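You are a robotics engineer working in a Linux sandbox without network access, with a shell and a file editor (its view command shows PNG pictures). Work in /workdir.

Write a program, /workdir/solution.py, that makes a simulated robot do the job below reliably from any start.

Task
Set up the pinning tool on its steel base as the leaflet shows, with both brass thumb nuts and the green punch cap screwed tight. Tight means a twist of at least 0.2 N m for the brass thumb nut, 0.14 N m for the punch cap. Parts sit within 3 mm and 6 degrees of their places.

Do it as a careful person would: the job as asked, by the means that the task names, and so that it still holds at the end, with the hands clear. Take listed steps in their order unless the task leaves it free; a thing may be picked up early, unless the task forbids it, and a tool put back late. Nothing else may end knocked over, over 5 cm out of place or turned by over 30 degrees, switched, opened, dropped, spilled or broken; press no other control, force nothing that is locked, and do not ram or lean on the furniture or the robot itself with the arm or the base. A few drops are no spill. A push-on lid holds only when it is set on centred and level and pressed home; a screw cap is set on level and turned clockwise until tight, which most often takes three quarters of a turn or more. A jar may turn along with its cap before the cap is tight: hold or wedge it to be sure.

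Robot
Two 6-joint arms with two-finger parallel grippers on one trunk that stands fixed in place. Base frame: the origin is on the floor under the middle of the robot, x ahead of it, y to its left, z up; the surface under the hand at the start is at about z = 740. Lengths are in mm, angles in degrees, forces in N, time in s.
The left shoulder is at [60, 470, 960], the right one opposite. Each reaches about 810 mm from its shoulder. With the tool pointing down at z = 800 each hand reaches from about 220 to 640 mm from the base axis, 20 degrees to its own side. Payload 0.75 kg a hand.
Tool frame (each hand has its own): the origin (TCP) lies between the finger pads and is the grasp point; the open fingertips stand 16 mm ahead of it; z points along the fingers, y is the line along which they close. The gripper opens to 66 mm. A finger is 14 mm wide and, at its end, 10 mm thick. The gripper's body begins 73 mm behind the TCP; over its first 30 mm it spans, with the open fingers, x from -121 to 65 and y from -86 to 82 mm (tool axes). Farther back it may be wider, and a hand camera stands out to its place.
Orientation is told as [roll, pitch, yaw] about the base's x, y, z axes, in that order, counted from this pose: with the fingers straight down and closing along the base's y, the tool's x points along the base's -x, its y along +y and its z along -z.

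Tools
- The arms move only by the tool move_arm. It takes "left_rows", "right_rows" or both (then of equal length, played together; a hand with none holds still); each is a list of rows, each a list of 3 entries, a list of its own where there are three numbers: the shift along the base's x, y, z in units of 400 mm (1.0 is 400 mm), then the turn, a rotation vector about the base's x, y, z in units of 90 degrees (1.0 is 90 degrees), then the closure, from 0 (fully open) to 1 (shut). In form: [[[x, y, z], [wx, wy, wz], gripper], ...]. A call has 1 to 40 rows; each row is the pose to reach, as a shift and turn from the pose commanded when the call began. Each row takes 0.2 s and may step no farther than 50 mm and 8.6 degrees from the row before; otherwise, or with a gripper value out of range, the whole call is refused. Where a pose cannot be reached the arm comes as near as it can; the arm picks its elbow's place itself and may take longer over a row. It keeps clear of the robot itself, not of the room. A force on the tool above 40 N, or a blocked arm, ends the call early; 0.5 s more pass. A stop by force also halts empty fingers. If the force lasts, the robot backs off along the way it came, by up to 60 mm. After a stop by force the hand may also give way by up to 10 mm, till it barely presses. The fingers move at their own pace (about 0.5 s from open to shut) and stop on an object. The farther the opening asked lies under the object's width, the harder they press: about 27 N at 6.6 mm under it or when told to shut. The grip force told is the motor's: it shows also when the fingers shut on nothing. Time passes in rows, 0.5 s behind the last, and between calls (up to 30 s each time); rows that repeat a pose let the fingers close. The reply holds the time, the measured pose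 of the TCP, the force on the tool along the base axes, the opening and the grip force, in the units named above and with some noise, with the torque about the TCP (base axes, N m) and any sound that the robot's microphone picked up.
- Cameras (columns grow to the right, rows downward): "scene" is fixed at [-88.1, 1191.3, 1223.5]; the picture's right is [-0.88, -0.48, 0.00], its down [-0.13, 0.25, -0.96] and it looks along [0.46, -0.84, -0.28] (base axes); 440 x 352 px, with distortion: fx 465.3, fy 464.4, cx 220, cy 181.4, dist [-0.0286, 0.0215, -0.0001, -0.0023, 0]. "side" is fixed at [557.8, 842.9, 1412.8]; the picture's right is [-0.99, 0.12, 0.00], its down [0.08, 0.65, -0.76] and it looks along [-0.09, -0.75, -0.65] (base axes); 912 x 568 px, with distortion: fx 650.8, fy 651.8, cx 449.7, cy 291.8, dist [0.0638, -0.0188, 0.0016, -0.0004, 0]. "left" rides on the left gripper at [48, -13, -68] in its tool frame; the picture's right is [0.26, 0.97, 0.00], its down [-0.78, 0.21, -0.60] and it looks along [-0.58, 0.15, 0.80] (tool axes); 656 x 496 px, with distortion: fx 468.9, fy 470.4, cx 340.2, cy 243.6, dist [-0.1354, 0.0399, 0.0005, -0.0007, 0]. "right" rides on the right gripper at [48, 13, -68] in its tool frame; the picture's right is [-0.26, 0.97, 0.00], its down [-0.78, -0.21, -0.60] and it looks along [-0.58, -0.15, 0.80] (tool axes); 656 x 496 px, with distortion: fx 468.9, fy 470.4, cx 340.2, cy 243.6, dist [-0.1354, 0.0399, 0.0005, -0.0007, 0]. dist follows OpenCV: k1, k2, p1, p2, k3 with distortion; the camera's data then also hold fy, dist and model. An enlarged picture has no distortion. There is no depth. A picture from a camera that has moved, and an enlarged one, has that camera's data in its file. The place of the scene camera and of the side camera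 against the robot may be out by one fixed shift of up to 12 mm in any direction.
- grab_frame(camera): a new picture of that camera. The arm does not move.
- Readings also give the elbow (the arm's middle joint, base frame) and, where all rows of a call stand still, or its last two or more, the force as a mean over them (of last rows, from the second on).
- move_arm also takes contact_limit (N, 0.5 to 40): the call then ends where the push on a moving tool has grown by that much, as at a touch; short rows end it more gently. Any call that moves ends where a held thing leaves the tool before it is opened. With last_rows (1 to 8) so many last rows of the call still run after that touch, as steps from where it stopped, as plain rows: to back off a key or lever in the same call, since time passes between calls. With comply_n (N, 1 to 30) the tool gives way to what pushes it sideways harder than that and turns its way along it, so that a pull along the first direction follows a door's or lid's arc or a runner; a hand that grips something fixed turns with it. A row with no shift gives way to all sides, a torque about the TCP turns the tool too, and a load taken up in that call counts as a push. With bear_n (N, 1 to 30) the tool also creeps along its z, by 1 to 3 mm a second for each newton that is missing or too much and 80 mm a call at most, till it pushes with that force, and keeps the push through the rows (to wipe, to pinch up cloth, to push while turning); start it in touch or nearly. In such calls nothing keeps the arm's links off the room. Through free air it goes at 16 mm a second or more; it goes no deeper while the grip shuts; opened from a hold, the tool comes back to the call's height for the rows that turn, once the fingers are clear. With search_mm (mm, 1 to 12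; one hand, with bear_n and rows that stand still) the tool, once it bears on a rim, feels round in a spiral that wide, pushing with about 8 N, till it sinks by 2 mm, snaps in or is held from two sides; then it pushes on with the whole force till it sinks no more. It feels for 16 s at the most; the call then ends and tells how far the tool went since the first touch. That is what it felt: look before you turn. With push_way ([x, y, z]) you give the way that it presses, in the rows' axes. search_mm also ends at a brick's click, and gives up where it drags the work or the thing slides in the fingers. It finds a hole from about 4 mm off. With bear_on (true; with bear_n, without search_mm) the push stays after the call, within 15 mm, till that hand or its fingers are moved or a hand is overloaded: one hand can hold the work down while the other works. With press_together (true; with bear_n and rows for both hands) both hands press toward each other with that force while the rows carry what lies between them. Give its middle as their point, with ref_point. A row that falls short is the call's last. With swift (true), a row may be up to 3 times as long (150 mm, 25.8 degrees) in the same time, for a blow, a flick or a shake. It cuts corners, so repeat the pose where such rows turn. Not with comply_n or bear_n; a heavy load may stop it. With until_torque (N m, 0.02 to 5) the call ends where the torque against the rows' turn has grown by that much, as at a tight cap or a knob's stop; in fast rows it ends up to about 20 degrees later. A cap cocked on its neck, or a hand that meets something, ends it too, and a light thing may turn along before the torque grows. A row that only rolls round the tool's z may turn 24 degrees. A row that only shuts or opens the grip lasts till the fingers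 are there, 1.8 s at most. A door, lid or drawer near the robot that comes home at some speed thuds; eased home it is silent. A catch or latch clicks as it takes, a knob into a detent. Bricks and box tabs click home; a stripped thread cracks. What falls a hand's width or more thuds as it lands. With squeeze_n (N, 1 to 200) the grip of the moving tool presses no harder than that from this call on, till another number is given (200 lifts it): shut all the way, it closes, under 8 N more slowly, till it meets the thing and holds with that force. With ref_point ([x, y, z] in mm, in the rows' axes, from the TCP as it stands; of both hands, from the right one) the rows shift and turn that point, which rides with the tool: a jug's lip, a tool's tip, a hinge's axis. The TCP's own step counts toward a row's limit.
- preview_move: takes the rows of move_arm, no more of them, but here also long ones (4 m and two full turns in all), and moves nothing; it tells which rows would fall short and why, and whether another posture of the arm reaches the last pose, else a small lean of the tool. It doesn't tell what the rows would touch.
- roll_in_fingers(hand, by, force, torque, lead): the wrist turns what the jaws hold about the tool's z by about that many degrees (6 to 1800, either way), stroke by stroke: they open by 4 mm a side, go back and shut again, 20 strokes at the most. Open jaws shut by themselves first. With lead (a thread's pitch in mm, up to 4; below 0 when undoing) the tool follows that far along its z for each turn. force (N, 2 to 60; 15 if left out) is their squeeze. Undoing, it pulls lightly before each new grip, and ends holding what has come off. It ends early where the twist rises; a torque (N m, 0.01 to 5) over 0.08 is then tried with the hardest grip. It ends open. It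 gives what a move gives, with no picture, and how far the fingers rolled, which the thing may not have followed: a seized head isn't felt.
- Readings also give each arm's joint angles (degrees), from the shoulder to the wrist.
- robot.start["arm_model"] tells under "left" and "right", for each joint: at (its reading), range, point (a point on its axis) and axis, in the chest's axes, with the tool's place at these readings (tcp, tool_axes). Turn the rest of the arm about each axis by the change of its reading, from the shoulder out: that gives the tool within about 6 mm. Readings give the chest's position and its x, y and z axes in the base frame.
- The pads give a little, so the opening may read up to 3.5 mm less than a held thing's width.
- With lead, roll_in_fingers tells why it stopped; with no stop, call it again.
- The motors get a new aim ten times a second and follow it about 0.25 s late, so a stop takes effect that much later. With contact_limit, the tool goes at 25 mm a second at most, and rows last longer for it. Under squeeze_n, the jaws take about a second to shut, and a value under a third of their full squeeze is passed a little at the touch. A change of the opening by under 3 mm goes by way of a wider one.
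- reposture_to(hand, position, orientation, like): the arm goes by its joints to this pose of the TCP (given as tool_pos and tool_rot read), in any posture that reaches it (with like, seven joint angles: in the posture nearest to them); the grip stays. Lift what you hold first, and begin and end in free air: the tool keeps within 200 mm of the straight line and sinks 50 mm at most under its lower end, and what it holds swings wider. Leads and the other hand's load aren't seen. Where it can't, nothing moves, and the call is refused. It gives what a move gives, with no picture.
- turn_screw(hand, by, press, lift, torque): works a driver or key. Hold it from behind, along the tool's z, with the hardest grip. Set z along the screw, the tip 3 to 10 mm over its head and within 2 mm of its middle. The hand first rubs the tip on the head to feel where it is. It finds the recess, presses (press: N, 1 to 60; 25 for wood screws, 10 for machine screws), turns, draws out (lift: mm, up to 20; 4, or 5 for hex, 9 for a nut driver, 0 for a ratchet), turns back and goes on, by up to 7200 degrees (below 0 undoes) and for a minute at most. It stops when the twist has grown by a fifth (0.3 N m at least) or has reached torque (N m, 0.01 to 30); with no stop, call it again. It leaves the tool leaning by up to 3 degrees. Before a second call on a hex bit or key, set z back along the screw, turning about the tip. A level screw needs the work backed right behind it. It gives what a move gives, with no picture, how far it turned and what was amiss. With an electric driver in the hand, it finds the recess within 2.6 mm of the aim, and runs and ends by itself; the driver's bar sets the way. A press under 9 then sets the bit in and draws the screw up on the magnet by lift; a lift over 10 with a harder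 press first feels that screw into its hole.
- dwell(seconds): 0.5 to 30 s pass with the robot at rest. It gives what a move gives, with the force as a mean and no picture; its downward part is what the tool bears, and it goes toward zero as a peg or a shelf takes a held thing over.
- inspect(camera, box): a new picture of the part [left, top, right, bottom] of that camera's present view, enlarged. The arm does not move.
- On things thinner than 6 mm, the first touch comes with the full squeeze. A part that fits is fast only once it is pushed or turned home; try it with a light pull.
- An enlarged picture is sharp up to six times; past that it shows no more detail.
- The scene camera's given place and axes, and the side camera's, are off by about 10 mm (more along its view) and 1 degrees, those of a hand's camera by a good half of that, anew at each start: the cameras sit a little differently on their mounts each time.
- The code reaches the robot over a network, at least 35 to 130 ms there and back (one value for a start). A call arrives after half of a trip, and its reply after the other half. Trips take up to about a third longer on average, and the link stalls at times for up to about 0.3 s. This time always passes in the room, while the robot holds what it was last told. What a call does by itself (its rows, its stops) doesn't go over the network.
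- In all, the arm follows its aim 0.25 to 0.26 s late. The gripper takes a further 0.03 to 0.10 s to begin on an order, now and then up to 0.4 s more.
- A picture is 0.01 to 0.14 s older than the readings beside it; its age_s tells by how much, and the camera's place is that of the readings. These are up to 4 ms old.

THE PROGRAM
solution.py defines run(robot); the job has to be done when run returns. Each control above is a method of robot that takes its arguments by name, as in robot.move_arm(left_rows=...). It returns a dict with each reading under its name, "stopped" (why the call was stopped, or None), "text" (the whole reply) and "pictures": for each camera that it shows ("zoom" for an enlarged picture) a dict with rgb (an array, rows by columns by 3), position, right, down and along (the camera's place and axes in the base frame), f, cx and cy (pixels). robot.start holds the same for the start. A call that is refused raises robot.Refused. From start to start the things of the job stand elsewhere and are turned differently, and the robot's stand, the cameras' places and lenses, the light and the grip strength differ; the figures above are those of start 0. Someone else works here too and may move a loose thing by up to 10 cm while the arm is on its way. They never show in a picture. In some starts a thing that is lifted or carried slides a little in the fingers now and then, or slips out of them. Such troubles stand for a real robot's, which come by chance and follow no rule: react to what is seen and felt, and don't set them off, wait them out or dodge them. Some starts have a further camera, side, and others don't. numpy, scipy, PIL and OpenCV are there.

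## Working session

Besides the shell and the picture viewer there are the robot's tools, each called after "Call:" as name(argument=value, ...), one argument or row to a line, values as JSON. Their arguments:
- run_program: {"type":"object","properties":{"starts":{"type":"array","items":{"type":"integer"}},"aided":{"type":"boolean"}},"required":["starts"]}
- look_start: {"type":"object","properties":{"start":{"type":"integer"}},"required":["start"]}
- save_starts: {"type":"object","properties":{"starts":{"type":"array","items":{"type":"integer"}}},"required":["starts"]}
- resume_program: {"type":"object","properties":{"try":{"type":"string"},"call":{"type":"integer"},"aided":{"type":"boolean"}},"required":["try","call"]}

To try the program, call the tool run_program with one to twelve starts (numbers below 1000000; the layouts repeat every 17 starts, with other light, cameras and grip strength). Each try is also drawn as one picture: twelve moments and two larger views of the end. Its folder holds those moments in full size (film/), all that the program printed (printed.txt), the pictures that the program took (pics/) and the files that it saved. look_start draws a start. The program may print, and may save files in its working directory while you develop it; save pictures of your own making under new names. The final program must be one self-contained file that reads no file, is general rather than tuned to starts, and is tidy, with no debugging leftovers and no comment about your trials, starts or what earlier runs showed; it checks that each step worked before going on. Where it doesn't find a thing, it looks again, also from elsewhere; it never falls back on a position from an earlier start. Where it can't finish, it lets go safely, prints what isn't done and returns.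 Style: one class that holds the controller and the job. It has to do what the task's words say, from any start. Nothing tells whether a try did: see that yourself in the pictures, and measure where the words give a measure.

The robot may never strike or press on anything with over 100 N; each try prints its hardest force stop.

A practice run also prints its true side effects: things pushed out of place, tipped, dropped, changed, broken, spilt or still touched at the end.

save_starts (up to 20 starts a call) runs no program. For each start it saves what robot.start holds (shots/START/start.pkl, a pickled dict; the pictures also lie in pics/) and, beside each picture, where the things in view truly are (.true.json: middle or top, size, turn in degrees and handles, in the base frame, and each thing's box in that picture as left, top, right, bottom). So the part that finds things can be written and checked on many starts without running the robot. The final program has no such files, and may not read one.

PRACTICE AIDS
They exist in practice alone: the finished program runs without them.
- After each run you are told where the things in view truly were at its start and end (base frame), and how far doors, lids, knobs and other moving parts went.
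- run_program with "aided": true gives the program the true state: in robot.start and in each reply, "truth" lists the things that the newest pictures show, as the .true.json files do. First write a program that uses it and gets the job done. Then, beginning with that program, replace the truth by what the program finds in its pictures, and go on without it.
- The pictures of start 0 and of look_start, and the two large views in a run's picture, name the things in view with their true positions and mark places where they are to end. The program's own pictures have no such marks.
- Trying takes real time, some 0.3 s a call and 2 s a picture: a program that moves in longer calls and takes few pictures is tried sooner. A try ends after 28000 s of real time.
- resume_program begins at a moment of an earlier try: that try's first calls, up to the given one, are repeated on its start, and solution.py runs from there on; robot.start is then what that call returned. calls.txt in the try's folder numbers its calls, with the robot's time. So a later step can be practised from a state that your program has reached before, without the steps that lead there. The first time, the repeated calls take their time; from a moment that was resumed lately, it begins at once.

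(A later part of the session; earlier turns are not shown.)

```bash
cd /workdir; wc -l src/*.py; cat src/a_head.py src/b_shapes.py
```

```text
  141 src/a_head.py
  163 src/b_shapes.py
  199 src/c_pictures.py
  266 src/d_job.py
  207 src/e_find.py
  218 src/f_move.py
  130 src/g_plan.py
  285 src/h_work.py
 1609 total
"""Sets up the pinning tool on its base, guided by the two hand cameras.

Known shapes are fitted to the edges in the pictures. One Kalman filter holds the pose of
every thing together with the errors of the joints and of the camera mounts. Each part is
picked up, measured in the fingers, brought over its place, felt in and checked.
Lengths are in mm; angles are in radians unless a name or a comment says degrees.
"""
from types import SimpleNamespace as Record

import cv2
import numpy as np

DEG = np.pi / 180
HANDS = ("left", "right")
X, Y, Z = np.eye(3)

# ---------------------------------------------------------------- rigid motions


def rot(vector):
    return cv2.Rodrigues(np.array(vector, float))[0]


def unrot(matrix):
    return cv2.Rodrigues(np.ascontiguousarray(matrix))[0].ravel()


def pose(position=(0, 0, 0), turn=(0, 0, 0)):
    T = np.eye(4)
    T[:3, :3], T[:3, 3] = rot(turn), position
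    return T


def spin(axis, degrees):
    return pose(turn=axis * degrees * DEG)


def twist(six):
    return pose(six[:3], six[3:])


def untwist(T):
    return np.r_[T[:3, 3], unrot(T[:3, :3])]


def inv(T):
    return np.linalg.inv(T)


def apply(T, points):
    return points @ np.swapaxes(T[..., :3, :3], -1, -2) + T[..., None, :3, 3]


def adjoint(T):
    R = T[:3, :3]
    return np.block([[R, np.cross(T[:3, 3], R.T).T], [np.zeros((3, 3)), R]])


def spread(shift, rise, tilt, turn):
    """Covariance of a pose: sideways, along z, tilt and turn about z (degrees)."""
    return np.diag(np.square([shift, shift, rise, tilt * DEG, tilt * DEG, turn * DEG]))


def own_axes(T):
    """Turns a twist told along the world's axes into one along the pose's own."""
    return np.kron(np.eye(2), T[:3, :3].T)


def raised(T, height):
    return pose(height * Z) @ T


def norm(vectors):
    return np.linalg.norm(vectors, axis=-1)


# ---------------------------------------------------------------- the arms

SHOULDER = {"left": np.array([60.0, 470.0, 960.0]), "right": np.array([60.0, -470.0, 960.0])}
UPPER_ARM, FOREARM, WRIST = np.array([59.55, 0, 300]), 300.0, 199.74
JOINT_AXES = (Z, Y, Y, Z, Y, Z)
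JOINT_LOW = np.radians([-110, -60, 29, -100, 12, -170])
JOINT_HIGH = np.radians([110, 68.5, 165, 100, 121, 170])
JOINT_STOP = np.radians([174, 69.9, 177, 174, 125.5, 174.5])
SLACK = np.radians([0.28, 0.65, 0.45, 0.06, 0.06, 0.3])
SAG = np.array([0, 10, 5.3, 0, 1, 0])
STIFFNESS = np.array([250, 250, 227, 57, 57, 57]) * 1000.0
WANDER = 0.08 * DEG
OPEN = 66.0
DOWN = np.diag([-1.0, 1, -1, 1])


def chain(hand, q):
    """The tool's pose, and a point on and the direction of each joint's axis."""
    T, points, axes = pose(SHOULDER[hand]), [], []
    for angle, axis, link in zip(q, JOINT_AXES, (0 * Z, 0 * Z, UPPER_ARM, FOREARM * Z, 0 * Z, 0 * Z)):
        T = T @ pose(link, axis * angle)
        points.append(T[:3, 3])
        axes.append(T[:3, :3] @ axis)
    return T @ pose(WRIST * Z), np.array(points), np.array(axes)


def forward(hand, q):
    return chain(hand, q)[0]


def inverse(hand, T):
    """Joint angles for one tool pose or a stack of them; out of reach gives a straight arm."""
    R = T[..., :3, :3]
    wrist = T[..., :3, 3] - WRIST * R[..., 2] - SHOULDER[hand]
    upper, kink = norm(UPPER_ARM), np.arctan2(UPPER_ARM[0], UPPER_ARM[2])
    waist = np.arctan2(wrist[..., 1], wrist[..., 0])
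    bend = np.arccos(np.clip((norm(wrist) ** 2 - upper**2 - FOREARM**2) / (2 * upper * FOREARM), -1, 1))
    lean = np.arctan2(norm(wrist[..., :2]), wrist[..., 2])
    lean = lean - np.arctan2(FOREARM * np.sin(bend), upper + FOREARM * np.cos(bend))
    cw, sw, cp, sp = np.cos(waist), np.sin(waist), np.cos(lean + bend), np.sin(lean + bend)
    axes = np.array([[cw * cp, sw * cp, -sp], [-sw, cw, 0 * cw], [cw * sp, sw * sp, cp]])
    M = np.moveaxis(axes, (0, 1), (-2, -1)) @ R
    return np.stack([waist, lean - kink, bend + kink, np.arctan2(M[..., 1, 2], M[..., 0, 2]),
                     np.arccos(np.clip(M[..., 2, 2], -1, 1)), np.arctan2(M[..., 2, 1], -M[..., 2, 0])], -1)


def within_limits(q, beyond=0):
    return ((q > JOINT_LOW - beyond) & (q < JOINT_HIGH + beyond)).all(-1)


def hand_balls(hand, opening):
    """The hand as balls (x, y, z, radius) in the tool's frame; the first twelve are the fingertips."""
    finger = ((10, 2.5, 5, 5), (4, 4, 5, 5), (-3, 6, 6, 6), (-13, 8, 10, 8), (-25, 11, 13, 10), (-40, 13, 17, 14),
              (-60, 13, 17, 16))
    return np.array([(a * x, b * (opening / 2 + y), z, r) for z, x, y, r in finger for a in (-1, 1) for b in (-1, 1)]
                    + [(x, y, -89, 18) for x in (-24, 17) for y in range(-70, 71, 28)]
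                    + [(51, -13 if hand == "left" else 13, -85, 19), (-60, 0, -118, 30), (-95, 0, -118, 30)]
                    + [(0, 0, z, 40) for z in (-130, -165, -200)], float)


def pointing_down(position, yaw, lean=0):
    """Tool pose with the camera on the side opposite to the direction yaw (degrees)."""
    return pose(position) @ spin(Z, yaw) @ spin(Y, -lean) @ DOWN


# ---------------------------------------------------------------- shapes


def shape(boxes=(), turned=(), holes=(), lines=(), step=1.5):
    """Edges and solids of a thing.

    boxes: (x, y, length, width, bottom, top); turned: (x, y, [(radius, z), ...]) from the
    bottom up; holes: (x, y, radius, z, 1 on top or -1 below); lines: polylines facing up.
    An edge point is (place, its stretch of the edge, the normals of its two faces).
    """
    edges, flanks, solids = [], [], []

    def line(a, b, first, second):
        count = max(2, round(norm(b - a) / step))
        edges.extend([*(a + (b - a) * (i + 0.5) / count), *((b - a) / count), *first, *second] for i in range(count))

    def circle(x, y, radius, z, first, second):
        count = max(16, round(2 * np.pi * radius / step))
        for angle in np.arange(count) * 2 * np.pi / count:
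            out = np.array([np.cos(angle), np.sin(angle), 0])
            edges.append([*([x, y, z] + radius * out), *(np.cross(Z, out) * 2 * np.pi * radius / count),
                          *(first[0] * out + first[1] * Z), *(second[0] * out + second[1] * Z)])

    for x, y, length, width, bottom, top in boxes:
        middle, half = np.array([x, y, (bottom + top) / 2]), np.array([length, width, top - bottom]) / 2
        solids.append([0, *middle, *half])
        for along, u, v in ((X, Y, Z), (Y, Z, X), (Z, X, Y)):
            for a, b in ((u, v), (u, -v), (-u, v), (-u, -v)):
                line(middle + half * (a + b - along), middle + half * (a + b + along), a, b)
    for x, y, profile in turned:
        points = np.array([(0, profile[0][1]), *profile, (0, profile[-1][1])], float)
        runs = np.diff(points, axis=0)
        normals = np.c_[runs[:, 1], -runs[:, 0]] / norm(runs)[:, None]
        for i in range(1, len(runs)):
            circle(x, y, *points[i], normals[i - 1], normals[i])
            if runs[i, 1] > 0:
                radius, count = min(points[i:i + 2, 0]), max(1, round(runs[i, 1] / step))
                solids.append([1, x, y, points[i:i + 2, 1].mean(), radius, radius, runs[i, 1] / 2])
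                flanks.extend([x, y, *(points[i] + runs[i] * (k + 0.5) / count), *(runs[i] / count)]
                              for k in range(count))
    for x, y, radius, z, up in holes:
        circle(x, y, radius, z, (0, up), (0, up))
    for polyline in lines:
        for a, b in zip(polyline, polyline[1:]):
            line(np.array(a, float), np.array(b, float), Z, Z)
    edges, solids = np.array(edges), np.array(solids)
    low, high = edges[:, :3].min(0), edges[:, :3].max(0)
    return Record(edges=edges, flanks=np.reshape(flanks, (-1, 6)), solids=solids, round=not boxes,
                  middle=(low + high) / 2, size=high - low, radius=norm(edges[:, :3] - (low + high) / 2).max())


def both_sides(x, *rest):
    return [(-x, *rest), (x, *rest)]


def through(holes, thickness):
    return [(*hole, z, up) for hole in holes for z, up in ((0, -1), (thickness, 1))]


SHAPES = {
    "base": shape([(0, 0, 176, 92, 0, 20), *both_sides(75, -22, 14, 24, 20, 32)],
                  both_sides(56, -22, [(3.9, 20), (3.9, 54.3), (2.9, 56)])
                  + both_sides(22, -18, [(4, 20), (4, 27.7), (2.2, 29.7)]),
                  both_sides(68, 22, 7.2, 20, 1), step=3),
    "rack": shape([(0, 0, 180, 48, 0, 6), (0, 0, 156, 32, 6, 26)], holes=[(0, 0, 4.5, 26, 1)], step=3),
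    "leaflet": shape([(0, 163, 420, 326, -110, 0)], step=50),
    "nest": shape([(0, 0, 84, 58, 0, 12)], holes=through([*both_sides(22, -15, 5.2), (0, 17, 9.2)], 12), step=2),
    "bush": shape(turned=[(0, 0, [(7, 0), (8, 1), (8, 23), (7, 24)])], holes=through([(0, 0, 3)], 24)),
    "clamp": shape([(0, 0, 44, 20, 0, 9)], holes=through([(0, 0, 5.4)], 9)),
    "nut": shape(turned=[(0, 0, [(8, 0), (8, 4), (13.8, 4), (13.8, 14), (13, 15)])],
                 holes=through([(0, 0, 4.45)], 15)),
    "pillar": shape(turned=[(0, 0, [(4.5, 0), (6, 1.5), (6, 83.5), (4.5, 85)])]),
    "spring": shape(turned=[(0, 0, [(10.9, 0), (10.9, 40)])], holes=through([(0, 0, 6.75)], 40)),
    "bar": shape([(0, 0, 164, 44, 0, 14)], [(0, -8, [(10, 14), (10, 24)])],
                 through(both_sides(68, 0, 7), 14) + [(0, -8, 5.3, 24, 1)],
                 [[(23, 0.7, 14), (42.7, 0.7, 14), (34, -17.4, 14), (23, 0.7, 14)]], step=2.5),
    "punch": shape(turned=[(0, 0, [(2, 0), (2, 4.9), (3.9, 7.8), (3.9, 34), (7.4, 34), (7.4, 44)])]),
    "cap": shape(turned=[(0, 0, [(15.8, 0), (15.8, 22), (14, 24), (7.4, 24), (7.4, 34), (6.2, 35)])]),
}


def finger_corners(width, side):
    """The four corners at a finger's tip and the four 38 mm behind them, in the tool's frame."""
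    sections = ((16.1, 8.3, -1.85, -0.07, 1.52), (-22, 15.2, -16.3, 4.08, 19.53))
    return np.array([[(x, side * (width / 2 + y), z)
                      for x, y in ((front, inner), (front, outer), (back, outer), (back, inner))]
                     for z, front, back, inner, outer in sections])


def finger_outline(width, hand):
    """The fingers' outline as their own camera sees it, in the form of a shape."""
    rows = []
    for side in (-1, 1):
        tip, root = finger_corners(width, side)
        lines = [(tip[1], root[1], 20), (tip[0], tip[1], 2)]
        if width > 45 or (side > 0) == (hand == "left"):
            lines += [(tip[3], root[3], 20), (tip[0], tip[3], 6)]
        rows += [[*(a + (b - a) * (i + 0.5) / count), *((b - a) / count), *X, *X]
                 for a, b, count in lines for i in range(count)]
    return Record(edges=np.array(rows), flanks=np.zeros((0, 6)), solids=np.zeros((0, 7)), middle=0 * Z)


def behind_fingers(width, eye, points, margin=0.8):
    """Which of the points (tool frame) the fingers hide from the eye."""
    covered = np.zeros(len(points), bool)
    for side in (-1, 1):
        wedge = finger_corners(width, side)
        root = np.array([[(x, side * (width / 2 + y), z) for x, y in ((r, 3), (r, 60), (-r, 60), (-r, 3))]
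                         for z, r in ((-23, 17), (-50, 33))])
        for tip, base in (wedge, root):
            normals = np.vstack([np.cross(base - tip, np.roll(base, 1, 0) - base), Z])
            anchors = np.vstack([tip, tip[0]])
            normals *= np.sign(((anchors - base.mean(0)) * normals).sum(1))[:, None] / norm(normals)[:, None]
            gap, rate = ((anchors - eye) * normals).sum(1) + margin, (points - eye) @ normals.T + 1e-9
            enter = np.where(rate < 0, gap / rate, 0).max(1)
            covered |= enter < np.minimum(np.where(rate > 0, gap / rate, 1).min(1), 1)
    return covered


def hidden(solids, eye, points, margin=-0.25):
    """Which of the points the boxes and upright cylinders hide from the eye."""
    ray = (points - eye)[:, None] + 1e-9
    start, half, is_round = eye - solids[:, 1:4], solids[:, 4:] + margin, solids[:, 0] > 0
    a, b = (-half - start) / ray, (half - start) / ray
    near, far = np.minimum(a, b), np.maximum(a, b)
    square, cross = (ray[..., :2] ** 2).sum(-1), (ray[..., :2] * start[:, :2]).sum(-1)
    root = np.sqrt(np.maximum(cross**2 - square * ((start[:, :2] ** 2).sum(1) - half[:, 0] ** 2), 0))
    enter = np.maximum(near[..., 2], np.where(is_round, (-cross - root) / square, near[..., :2].max(-1)))
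    leave = np.minimum(far[..., 2], np.where(is_round, (root - cross) / square, far[..., :2].min(-1)))
    return ((enter < leave) & (leave > 0) & (enter < 1)).any(1)


def distance(solids, points):
    """Signed distance from each point to the nearest of the solids."""
    offset = np.abs(points[..., None, :] - solids[:, 1:4])
    radial = np.stack([norm(offset[..., :2]), 0 * offset[..., 2], offset[..., 2]], -1)
    beyond = np.where(solids[:, :1] > 0, radial, offset) - solids[:, 4:]
    return (norm(np.maximum(beyond, 0)) + np.minimum(beyond.max(-1), 0)).min(-1)


def part_balls(form):
    """A part as balls (x, y, z, radius): its edges, thinned out."""
    points = np.vstack([form.edges[:, :3], form.flanks[:, [0, 1, 3]]])
    points = points[np.unique(np.round(points / 12), axis=0, return_index=True)[1]]
    return np.c_[points, np.full(len(points), 3.0)]


def outline(form, eye):
    """Points of the edges and of the silhouette seen from the eye, and their stretches."""
    edges = form.edges
    sight = (eye - edges[:, :3]) / norm(eye - edges[:, :3])[:, None]
    edges = edges[((sight * edges[:, 6:9]).sum(1) > 0.03) | ((sight * edges[:, 9:]).sum(1) > 0.03), :6]
    x, y, radius, z, widen, rise = form.flanks.T
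    cosine = (radius + widen / rise * (eye[2] - z)) / (np.hypot(eye[0] - x, eye[1] - y) + 1e-9)
    for side in (-1, 1):
        angle = np.arctan2(eye[1] - y, eye[0] - x) + side * np.arccos(np.clip(cosine, -1, 1))
        c, s = np.cos(angle), np.sin(angle)
        flank = np.c_[x + radius * c, y + radius * s, z, widen * c, widen * s, rise]
        edges = np.vstack([edges, flank[np.abs(cosine) < 0.95]])
    edges = edges[~hidden(form.solids, eye, edges[:, :3])]
    return edges[:, :3], edges[:, 3:]
```

```bash
cd /workdir; cat src/c_pictures.py src/d_job.py
```

```text
# ---------------------------------------------------------------- pictures

GOOD_FIT = 0.5


def camera_pose(picture):
    left, _, right = np.linalg.svd(np.array([picture["right"], picture["down"], picture["along"]], float).T)
    T = pose(picture["position"])
    T[:3, :3] = left @ right
    return T


def edge_field(rgb):
    """The colour structure tensor, scaled by the local brightness."""
    image = cv2.GaussianBlur(rgb.astype(np.float32), (0, 0), 0.8)
    gx, gy = cv2.Scharr(image, -1, 1, 0) / 32, cv2.Scharr(image, -1, 0, 1) / 32
    total = np.ones((1, 3), np.float32)
    scale = (cv2.GaussianBlur(cv2.transform(image, total / 3), (0, 0), 8) + 40) ** -2
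    return cv2.merge([cv2.transform(product, total) * scale for product in (gx * gx, gx * gy, gy * gy)])


def project(view, points):
    plane = points[..., :2] / np.maximum(points[..., 2:], 1.0)
    a, b = plane[..., 0], plane[..., 1]
    k1, k2, p1, p2 = view.dist[:4]
    r2 = np.minimum(a * a + b * b, 2.0)
    gain = 1 + k1 * r2 + k2 * r2 * r2
    bent = [a * gain + 2 * p1 * a * b + p2 * (r2 + 2 * a * a), b * gain + p1 * (r2 + 2 * b * b) + 2 * p2 * a * b]
    return np.stack(bent, -1) * view.focal + view.centre


def rays(view, pixels):
    points = np.c_[(pixels - view.centre) / view.focal, np.ones(len(pixels))]
    for _ in range(6):
        points[:, :2] += (pixels - project(view, points)) / view.focal
    return points


def in_picture(view, pixels, border=3):
    return ((pixels > border) & (pixels < np.array(view.rgb.shape[1::-1]) - 1 - border)).all(-1)


def edge_strength(view, pixels, normals, interpolation=cv2.INTER_CUBIC):
    """Contrast across the given normals at pixels of the form (edge point, sample, 2)."""
    field = cv2.remap(view.field, pixels.astype(np.float32), None, interpolation)
    a, b = normals[..., :1], normals[..., 1:]
    across = field[..., 0] * a * a + 2 * field[..., 1] * a * b + field[..., 2] * b * b
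    return np.sqrt(np.maximum(3 * across - 2 * (field[..., 0] + field[..., 2]), 0))


def nearby_edges(view, pixels, normals, reach):
    """Offsets and qualities of the four strongest edges along each normal."""
    steps = np.arange(-reach - 1, reach + 1.01, 0.5)
    strength = edge_strength(view, pixels[:, None] + steps[:, None] * normals[:, None], normals)
    before, middle, after = strength[:, :-2], strength[:, 1:-1], strength[:, 2:]
    peaks = np.where((middle > before) & (middle >= after), middle, 0)
    best = np.argsort(-peaks, 1)[:, :4]
    before, peaks, after = (np.take_along_axis(array, best, 1) for array in (before, peaks, after))
    fine = 0.25 * (before - after) / np.minimum(before - 2 * peaks + after, -1e-9) * (peaks > 0)
    return steps[1:-1][best] + fine, np.clip((peaks - 0.012) / 0.05, 0, 1)


def trace(view, form, C, covered):
    """The outline of a shape at the camera-frame pose C, as far as the picture can show it."""
    points, stretches = outline(form, inv(C)[:3, 3])
    seen = apply(C, points)
    pixels = project(view, seen)
    tangents = project(view, apply(C, points + stretches)) - pixels
    lengths = norm(tangents) + 1e-9
    keep = in_picture(view, pixels) & (seen[:, 2] > 20)
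    keep[keep] = ~covered(seen[keep])
    normals = np.c_[tangents[:, 1], -tangents[:, 0]] / lengths[:, None]
    return Record(points=points[keep], pixels=pixels[keep], normals=normals[keep], lengths=lengths[keep],
                  share=keep.sum() / max(len(keep), 1))


def pixel_rates(view, C, line):
    """How far each outline point moves along its normal for a twist of the shape."""
    seen = apply(C, line.points)
    rates = np.stack([((project(view, seen + 0.05 * axis) - line.pixels) * line.normals).sum(1) / 0.05
                      for axis in C[:3, :3].T], 1)
    return np.c_[rates, np.cross(line.points, rates)]


def coarse_offsets(view, line, rates, covariance, window):
    """Searches shifts and the two next likeliest deformations for the best lie of an outline."""
    values, vectors = np.linalg.eigh(covariance)
    modes = rates @ vectors * np.sqrt(np.maximum(values, 0))
    modes -= line.normals @ np.linalg.lstsq(line.normals, modes, rcond=None)[0]
    modes, sizes, _ = np.linalg.svd(modes / np.sqrt(len(modes)), full_matrices=False)
    modes *= np.sqrt(len(modes))
    amounts = [np.linspace(-2.2, 2.2, 2 * min(int(size / 1.5), 5) + 1) * size * (size > 1.5) for size in sizes[:2]]
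    steps = np.arange(-window, window + 1, max(2, window / 22))
    shifts = np.stack(np.meshgrid(steps, steps), -1).reshape(-1, 2)
    every = slice(None, None, len(modes) // 70 + 1)
    soft = Record(field=cv2.GaussianBlur(view.field, (0, 0), 1.8) * 2) if window > 25 else view
    best = (-1, None)
    for bend in (a * modes[:, 0] + b * modes[:, 1] for a in amounts[0] for b in amounts[1]):
        pixels = (line.pixels + bend[:, None] * line.normals)[every, None] + shifts
        strength = np.minimum(edge_strength(soft, pixels, line.normals[every], cv2.INTER_LINEAR) / 0.07, 1)
        support = np.average(strength, 0, line.lengths[every]) - 0.05 * norm(shifts) / window
        if support.max() > best[0]:
            best = (support.max(), bend + line.normals @ shifts[support.argmax()])
    return best[1]


def fit(view, form, expected, covariance, covered):
    """Fits a shape to the edges near its expected camera-frame pose; None if it is out of sight."""
    C, line = expected, trace(view, form, expected, covered)
    if len(line.points) < 12:
        return None
    rates = pixel_rates(view, C, line)
    reach = np.clip(2.5 * np.sqrt(np.percentile(((rates @ covariance) * rates).sum(1), 80)), 3, 80)
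    if reach > 8:
        wanted = coarse_offsets(view, line, rates, covariance, reach)
        C = C @ twist(np.linalg.solve(covariance @ rates.T @ rates + np.eye(6), covariance @ rates.T @ wanted))
        reach = np.clip(np.ptp(line.pixels, axis=0).max() / 12, 4, min(reach, 16))
    for reach in np.geomspace(reach, 2, 2 + int(reach > 4) + int(reach > 8)):
        line = trace(view, form, C, covered)
        if len(line.points) < 12:
            return None
        offsets, quality = nearby_edges(view, line.pixels, line.normals, reach)
        rates, moved, step = pixel_rates(view, C, line), untwist(inv(expected) @ C), np.zeros(6)
        for scale in np.geomspace(reach * 0.6, max(reach * 0.25, 0.6), 6):
            miss = offsets - (rates @ step)[:, None]
            belief = quality * np.exp(-0.5 * (miss / scale) ** 2)
            belief /= belief.sum(1, keepdims=True) + 0.25
            # Errors of neighbouring edge points are alike: 10 pixels of edge count as one reading.
            weighted = rates.T * np.minimum(line.lengths / 10, 1) / scale**2
            information = (weighted * belief.sum(1)) @ rates
            pull = weighted @ (belief * offsets).sum(1) + information @ moved
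            step = np.linalg.solve(covariance @ information + np.eye(6), covariance @ pull) - moved
        C = C @ twist(step)
    support = (quality * np.exp(-0.5 * (miss / 0.9) ** 2)).max(1)
    return Record(pose=C, score=np.average(support, weights=line.lengths), share=line.share, line=line,
                  length=line.lengths.sum(), information=information, pull=pull)


def edge_pixels(view):
    """The crests of the picture's edges, and a neighbour along the edge for each."""
    xx, xy, yy = cv2.split(view.field)
    strength = np.sqrt(np.hypot(xx - yy, 2 * xy))
    rows, columns = np.nonzero(strength[2:-2, 2:-2] > 0.028)
    rows, columns = rows + 2, columns + 2
    angle = 0.5 * np.arctan2(2 * xy[rows, columns], (xx - yy)[rows, columns])
    du, dv = np.round(np.cos(angle)).astype(int), np.round(np.sin(angle)).astype(int)
    crest = strength[rows, columns] > np.maximum(strength[rows + dv, columns + du], strength[rows - dv, columns - du])
    pixels = np.c_[columns, rows][crest].astype(float)
    return pixels, pixels + np.c_[-np.sin(angle), np.cos(angle)][crest]


HUES = {"orange": (-15, 27), "yellow": (27, 75), "green": (75, 165), "mat": (165, 208), "blue": (208, 255)}


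def colour_masks(rgb):
    hue, saturation, value = cv2.split(cv2.cvtColor(cv2.blur(rgb, (2, 2)).astype(np.float32), cv2.COLOR_RGB2HSV))
    hue = (hue + 15) % 360 - 15
    vivid = (saturation > 0.24) & (saturation * value > 11)
    masks = {name: vivid & (hue >= low) & (hue < high) for name, (low, high) in HUES.items()}
    masks["grey"], masks["brass"] = ~vivid, vivid & (hue > 15) & (hue < 140)
    return masks


def vote(form, rest, edges, count):
    """The likeliest table poses of a shape, by letting level edges vote for its place and turn."""
    points, stretches = outline(form, apply(inv(rest), np.array([[1.0, 2, 3000]]))[0])
    points, stretches = apply(rest, points), stretches @ rest[:3, :3].T
    level = np.abs(stretches[:, 2]) < 0.2 * norm(stretches)
    every = slice(None, None, level.sum() // 70 + 1)
    points, stretches = points[level][every], stretches[level][every]
    cell = np.clip(form.radius / 18, 2.5, 5)
    turns = 1 if form.round and abs(rest[2, 2]) > 0.9 else int(np.clip(form.radius * 1.5, 36, 72))
    hits = edges.foot[:, None] + edges.slope[:, None] * points[:, 2:]
    yaw = edges.angle[:, None] - np.arctan2(stretches[:, 1], stretches[:, 0])
    arm = (points[:, 0] + 1j * points[:, 1]) * np.exp(1j * yaw)
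    arm = np.stack([arm.real, arm.imag], -1)
    low = edges.foot.min(0) - 30
    size = ((edges.foot.max(0) + 30 - low) / cell).astype(int) + 1
    outward = (points[:, :2] - points[:, :2].mean(0)) / np.ptp(points[:, :2], axis=0)
    sides = np.round(np.arctan2(outward[:, 1], outward[:, 0]) * 2 / np.pi) % 4
    centres, angles = np.stack([hits - arm, hits + arm]), np.stack([yaw, yaw + np.pi])
    index = np.clip(np.round((centres - low) / cell).astype(int), 0, size - 1)
    flat = (np.round(angles / (2 * np.pi) * turns).astype(int) % turns * size[0] + index[..., 0]) * size[1]
    flat, tally = flat + index[..., 1], 0
    # The four sides of the shape are counted apart, so that one long line cannot outvote a whole outline.
    for side in (sides == number for number in np.unique(sides)):
        weights = np.broadcast_to(edges.length[:, None] / side.sum(), flat[..., side].shape)
        votes = np.bincount(flat[..., side].ravel(), weights.ravel(), turns * size.prod()).astype(np.float32)
        votes = np.array([cv2.GaussianBlur(layer, (3, 3), 0) for layer in votes.reshape(turns, *size)])
        tally = tally + np.sqrt(np.sqrt(2 * votes + np.roll(votes, 1, 0) + np.roll(votes, -1, 0)))
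    found = []
    for _ in range(count):
        k, i, j = np.unravel_index(tally.argmax(), tally.shape)
        found.append(pose([*(low + cell * np.array([i, j])), 0]) @ spin(Z, 360 * k / turns) @ rest)
        near = round(max(8, form.radius / 4) / cell)
        tally[np.arange(k - 3, k + 4) % turns, max(i - near, 0):i + near + 1, max(j - near, 0):j + near + 1] = 0
    return found


# ---------------------------------------------------------------- what the parts are and where they go

KINDS = {"leaflet": (1, "grey"), "rack": (1, "blue"), "base": (1, "grey"), "nest": (1, "orange"),
         "bush": (1, "brass"), "clamp": (2, "grey"), "nut": (2, "brass"), "pillar": (2, "grey"),
         "spring": (2, "yellow"), "bar": (1, "grey"), "punch": (1, "grey"), "cap": (1, "green")}
LANDMARKS = ("base", "rack", "bar", "nest")
SMALL_PARTS = ("spring", "cap", "nut", "bush", "clamp", "punch")
UPRIGHT = np.eye(4)
RESTS = {"punch": [pose([-22, 0, 2]) @ spin(Y, 81.5)]}

# Ways to hold a part: the point held, the closing axis (None: any across a round part), the
# width there, how far the fingertips go below that point, and a penalty.
GRIPS = {
    "nest": [((x, 0, 7), Y, 58, 5, abs(x) / 4) for x in (0, -24, 24)],
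    "bush": [((0, 0, 19.5), None, 16, 5.5, 0)],
    "clamp": [((0, 0, 5.5), Y, 20, 4, 0), ((0, 0, 5.5), X, 44, 4, 1)],
    "nut": [((0, 0, 9.5), None, 27.6, 6.5, 0)],
    "pillar": [((0, 0, 62), None, 12, 14, 0)],
    "spring": [((0, 0, 29), None, 21.8, 12, 0)],
    "bar": [((0, 0, 8), Y, 44, 6, 0), ((0, -8, 20), None, 20, 4.5, 12)],
    "punch": [((0, 0, 40), None, 14.8, 6, 0)],
    "cap": [((0, 0, 14), None, 31.6, 9, 0)],
}
LEANS = np.arange(-44, 53, 4)
PAD = np.array([(x, 0, z) for x in np.linspace(-6, 8, 8) for z in np.linspace(-10, 16, 27)])
STANDOFF, RELEASE = 50, 9
SYMMETRIES = {kind: np.array([spin(Z, yaw) for yaw in range(0, 360, 15 if form.round else 180 if kind == "clamp" else 360)])
              for kind, form in SHAPES.items()}

# The leaflet's steps: the kind of part, what it sits on and its place there, how far above that
# place it first meets its pin or hole, and how far above it the part may be let go.
STEPS = [Record(kind=kind, support=support, place=(x, y, z), entry=entry, drop=drop)
         for kind, support, xs, y, z, entry, drop in (
             ("nest", "base", [0], -3, 20, 9.7, 0), ("bush", "nest", [0], 17, 0, 12, 0),
             ("clamp", "base", [-56, 56], -22, 32, 24, 0), ("nut", "base", [-56, 56], -22, 41, 15, 0),
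             ("pillar", "base", [-68, 68], 22, 6, 14, 0), ("spring", "base", [-68, 68], 22, 20, 71, 0),
             ("bar", "base", [0], 22, 60, 31, 0), ("punch", "bar", [0], -8, -10, 34, 7), ("cap", "bar", [0], -8, 14, 20, 0))
         for x in xs]
SCREWS = {"nut": Record(point=(0, 0, 13.5), dip=6, width=27.6, thread=7, tight=0.2),
          "cap": Record(point=(0, 0, 17), dip=9, width=31.6, thread=5, tight=0.14)}

# Hand poses for looking over the table: x, y toward the arm's own side, z, yaw and lean in degrees.
SURVEYS = [[(330, 560, 970, -85, 0), (570, 580, 965, -85, 0), (480, 400, 970, -5, 0), (520, 280, 955, -150, 0),
            (420, 330, 960, -85, 0), (430, 160, 965, -20, -5), (350, 120, 960, -75, 0)],
           [(330, 480, 965, 0, -10), (560, 500, 955, -20, 5), (560, 420, 955, -120, 0), (400, 560, 960, -120, 0),
            (280, 300, 965, 0, -12), (520, 200, 955, -70, 5), (280, 110, 965, -10, -12), (400, 250, 955, 80, 0)]]
PARK = (300, 540, 1020, 0, 0)


class Trouble(Exception):
    """A step did not go as planned."""


class PinningToolJob:
    """Controller for both arms, the estimate of the scene, and the steps of the leaflet."""

    def __init__(self, robot):
        self.robot = robot
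        self.table = 740.0
        self.arms, self.views, self.planned = {}, [], []
        for index, hand in enumerate(HANDS):
            tool = self.tool_reading(robot.start, hand)
            mount = inv(tool) @ camera_pose(robot.start["pictures"][hand])
            q = inverse(hand, tool)
            self.arms[hand] = Record(q=q, aim=q, command=q, q_seen=q, bias=np.zeros(6),
                                     closure=0.0, width=OPEN, told_mount=mount, mount=mount, offset=np.zeros(6),
                                     wander=np.zeros(6), slot=1 + 18 * index, held=None, parked=False,
                                     synced=False, angles=robot.start[hand + "_joint angles"], force=np.zeros(3))
        self.things = [Record(name=f"{kind} {number + 1}" if count > 1 else kind, kind=kind, form=SHAPES[kind],
                              pose=None, last=None, holder=None, placed=False, doubted=False)
                       for kind, (count, _) in KINDS.items() for number in range(count)]
        for index, thing in enumerate(self.things):
            thing.slot = slice(37 + 6 * index, 43 + 6 * index)
        self.reset_covariance()

    def of(self, kind):
        return [thing for thing in self.things if thing.kind == kind]

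    def known(self):
        return [thing for thing in self.things if thing.pose is not None]

    def log(self, *words):
        pass

    # ------------------------------------------------------------ the estimate

    def reset_covariance(self):
        """State: table height; per arm joint offsets, their wander and the camera mount; all things."""
        arm = np.r_[np.radians([1.5, 1.2, 1.2, 3, 2, 2]), [WANDER] * 6, [0.4] * 3, [0.15 * DEG] * 3]
        self.covariance = np.diag(np.r_[0.5, arm, arm, np.zeros(6 * len(self.things))] ** 2)
        for thing in self.known():
            if thing.kind != "pillar":
                self.set_down(thing, thing.pose, spread(30, 0.1, 0.1, 5))

    def derive(self, thing, T, rates, covariance):
        """Gives a thing a new pose, whose error follows the state by these rates and has a part of its own."""
        change = np.eye(len(self.covariance))
        change[thing.slot] = rates
        thing.pose, self.covariance = T, change @ self.covariance @ change.T
        self.covariance[thing.slot, thing.slot] += covariance

    def set_down(self, thing, T, covariance, support=None):
        """Sets a thing on the table or on a support, with an uncertainty told along the world's axes."""
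        own, rates = own_axes(T), np.zeros((6, len(self.covariance)))
        if support is None:
            rates[:, 0] = own[:, 2]
        else:
            rates[:, support.slot] = adjoint(inv(T) @ support.pose)
        self.derive(thing, T, rates, own @ covariance @ own.T)
        if thing.kind == "rack":
            for pillar, x in zip(self.of("pillar"), (-58, 58)):
                self.set_down(pillar, T @ pose([x, 0, 6]), spread(0.3, 0.2, 0.6, 1), thing)

    def jog_base(self):
        """Work on the base may have shifted it a little, with all that is on it."""
        base, rates = self.of("base")[0], np.zeros((len(self.covariance), 6))
        for thing in self.known():
            if thing is base or thing.placed:
                rates[thing.slot] = adjoint(inv(thing.pose) @ base.pose)
        self.covariance += rates @ spread(0.6, 0, 0, 0.3) @ rates.T

    def tool(self, hand, q=None):
        """Where the tool truly is at these joint readings."""
        arm = self.arms[hand]
        return forward(hand, (arm.q if q is None else q) + arm.offset + arm.wander)

    def joints_for(self, hand, T):
        """The joint readings at which the tool truly has this pose."""
        return inverse(hand, T) - self.arms[hand].offset - self.arms[hand].wander

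    def place_of(self, thing):
        return self.tool(thing.holder) @ thing.pose if thing.holder else thing.pose

    def on_tool(self, hand, q, frame):
        """The pose of a frame that rides with the tool, and how its error depends on the state."""
        arm = self.arms[hand]
        tool, points, axes = chain(hand, q + arm.offset + arm.wander)
        joints = adjoint(inv(tool @ frame)) @ np.c_[np.cross(points, axes), axes].T
        rates = np.zeros((6, len(self.covariance)))
        rates[:, arm.slot:arm.slot + 12] = np.c_[joints, joints]
        return tool @ frame, rates

    def camera(self, view):
        arm = self.arms[view.hand]
        T, rates = self.on_tool(view.hand, view.q, arm.mount)
        rates[:, arm.slot + 12:arm.slot + 18] = np.eye(6)
        return T, rates

    def correct(self, rates, result):
        """Kalman update with the information that a fit has gained."""
        shared = self.covariance @ rates.T
        gain = shared @ inv(np.eye(6) + result.information @ rates @ shared)
        change = gain @ result.pull
        self.covariance -= gain @ result.information @ shared.T
        self.covariance = (self.covariance + self.covariance.T) / 2
        self.table += change[0]
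        for arm in self.arms.values():
            offset, wander, mount = change[arm.slot:arm.slot + 18].reshape(3, 6)
            arm.offset, arm.wander, arm.mount = arm.offset + offset, arm.wander + wander, arm.mount @ twist(mount)
        for thing in self.known():
            thing.pose = thing.pose @ twist(change[thing.slot])

    def let_wander(self, hand, q):
        """Part of the joints' error is new after a change of posture."""
        arm = self.arms[hand]
        kept = 0.95 * np.exp(-norm(q - arm.q_seen) / (30 * DEG))
        part = slice(arm.slot + 6, arm.slot + 12)
        self.covariance[part] *= kept
        self.covariance[:, part] *= kept
        self.covariance[part, part] += (1 - kept**2) * WANDER**2 * np.eye(6)
        arm.wander, arm.q_seen = arm.wander * kept, q

    # ------------------------------------------------------------ seeing

    def make_view(self, hand, picture):
        arm = self.arms[hand]
        return Record(hand=hand, width=arm.width, q=inverse(hand, camera_pose(picture) @ inv(arm.told_mount)),
                      rgb=picture["rgb"], field=edge_field(picture["rgb"]), colours=colour_masks(picture["rgb"]),
                      focal=np.array([picture["f"], picture.get("fy", picture["f"])]),
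                      centre=np.array([picture["cx"], picture["cy"]]), dist=picture.get("dist", np.zeros(5)))

    def take_view(self, hand):
        view = self.make_view(hand, self.robot.grab_frame(camera=hand)["pictures"][hand])
        self.arms[hand].q = view.q
        return view

    def cover(self, view, apart=(), margin=0.5):
        """A test of which camera-frame points lie behind the fingers or behind other things."""
        mount, camera = self.arms[view.hand].mount, self.camera(view)[0]
        others = [(thing.form, inv(thing.pose) @ (mount if thing.holder else camera)) for thing in self.known()
                  if all(thing is not other for other in apart) and thing.holder in (None, view.hand)]

        def covered(points):
            result = behind_fingers(view.width, mount[:3, 3], apply(mount, points), margin + 0.3)
            for form, T in others:
                local, eye = apply(T, points), T[:3, 3]
                near = norm(np.cross(local - eye, form.middle - eye)) < (form.radius + 4) * norm(local - eye)
                if near.any():
                    result[near] |= hidden(form.solids, eye, local[near], margin)
            return result
        return covered

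    def expect(self, view, thing):
        """A thing's pose in the camera's frame, and how its error depends on the state."""
        arm = self.arms[view.hand]
        camera, rates = self.camera(view)
        if thing.holder:
            camera, rates[:, arm.slot:arm.slot + 12] = arm.mount, 0
        C = inv(camera) @ thing.pose
        rates = -adjoint(inv(C)) @ rates
        rates[:, thing.slot] += np.eye(6)
        return C, rates

    def sight(self, view, thing, C, covariance):
        """The fit of a thing's shape, or None if too little of it can be in view."""
        middle = apply(C, thing.form.middle[None])[0]
        if (np.abs(middle[:2]) > middle[2] * np.array([0.9, 0.65]) + 1.4 * thing.form.radius).any():
            return None
        result = fit(view, thing.form, C, covariance, self.cover(view, [thing]))
        return result if result and result.length > 60 and (result.share > 0.3 or result.length > 400) else None

    def track(self, view, thing, doubts=()):
        """Refines a thing's pose in a view; a doubt (a wider spread) is taken up if the fit gains clearly by it."""
        C, rates = self.expect(view, thing)
        covariance = rates @ self.covariance @ rates.T
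        best, taken = self.sight(view, thing, C, covariance), 0
        for doubt in doubts:
            result = self.sight(view, thing, C, covariance + doubt)
            if result and result.score > max(GOOD_FIT, best.score + 0.07 if best else 0):
                self.log("doubt", thing.name, best and best.score, result.score, untwist(inv(C) @ result.pose) * [1, 1, 1, 57, 57, 57])
                best, taken = result, doubt
        if best and best.score > GOOD_FIT:
            self.covariance[thing.slot, thing.slot] += taken
            self.correct(rates, best)
            thing.doubted = False
        elif best and best.score < 0.3 and best.share > 0.6 and best.length > 120:
            self.log("doubted", thing.name, best.score, best.share, best.length)
            thing.doubted = True
        return best

    def absorb(self, view, doubts=None):
        """Refines the estimate with every known thing in the view; gives the fits by name."""
        self.let_wander(view.hand, view.q)
        doubts = doubts or {}
        things = [thing for thing in self.known() if thing.kind != "leaflet" and thing.holder in (None, view.hand)]
        things.sort(key=lambda thing: (not thing.holder, -thing.form.radius))
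        return {thing.name: self.track(view, thing, doubts.get(thing.name, ())) for thing in things}

    def calibrate_mount(self, views):
        """Finds how a camera sits on its hand from the outline of the fingers."""
        arm = self.arms[views[0].hand]
        doubt = adjoint(arm.told_mount) @ spread(5.5, 5.5, 0.6, 0.6) @ adjoint(arm.told_mount).T
        best = (0, arm.told_mount)
        for first in range(len(views)):
            C, covariance, scores = inv(arm.told_mount), doubt, []
            for view in views[first:] + views[:first]:
                result = fit(view, finger_outline(view.width, view.hand), C, covariance,
                             lambda points: np.zeros(len(points), bool))
                scores.append(result.score if result else 0)
                if scores[-1] > 0.6:
                    C, covariance = result.pose, inv(inv(covariance) + 0.2 * result.information)
            best = max(best, (np.mean(scores), inv(C)), key=lambda entry: entry[0])
            if min(scores) > 0.75:
                break
        arm.mount = best[1]
        return best[0]
```

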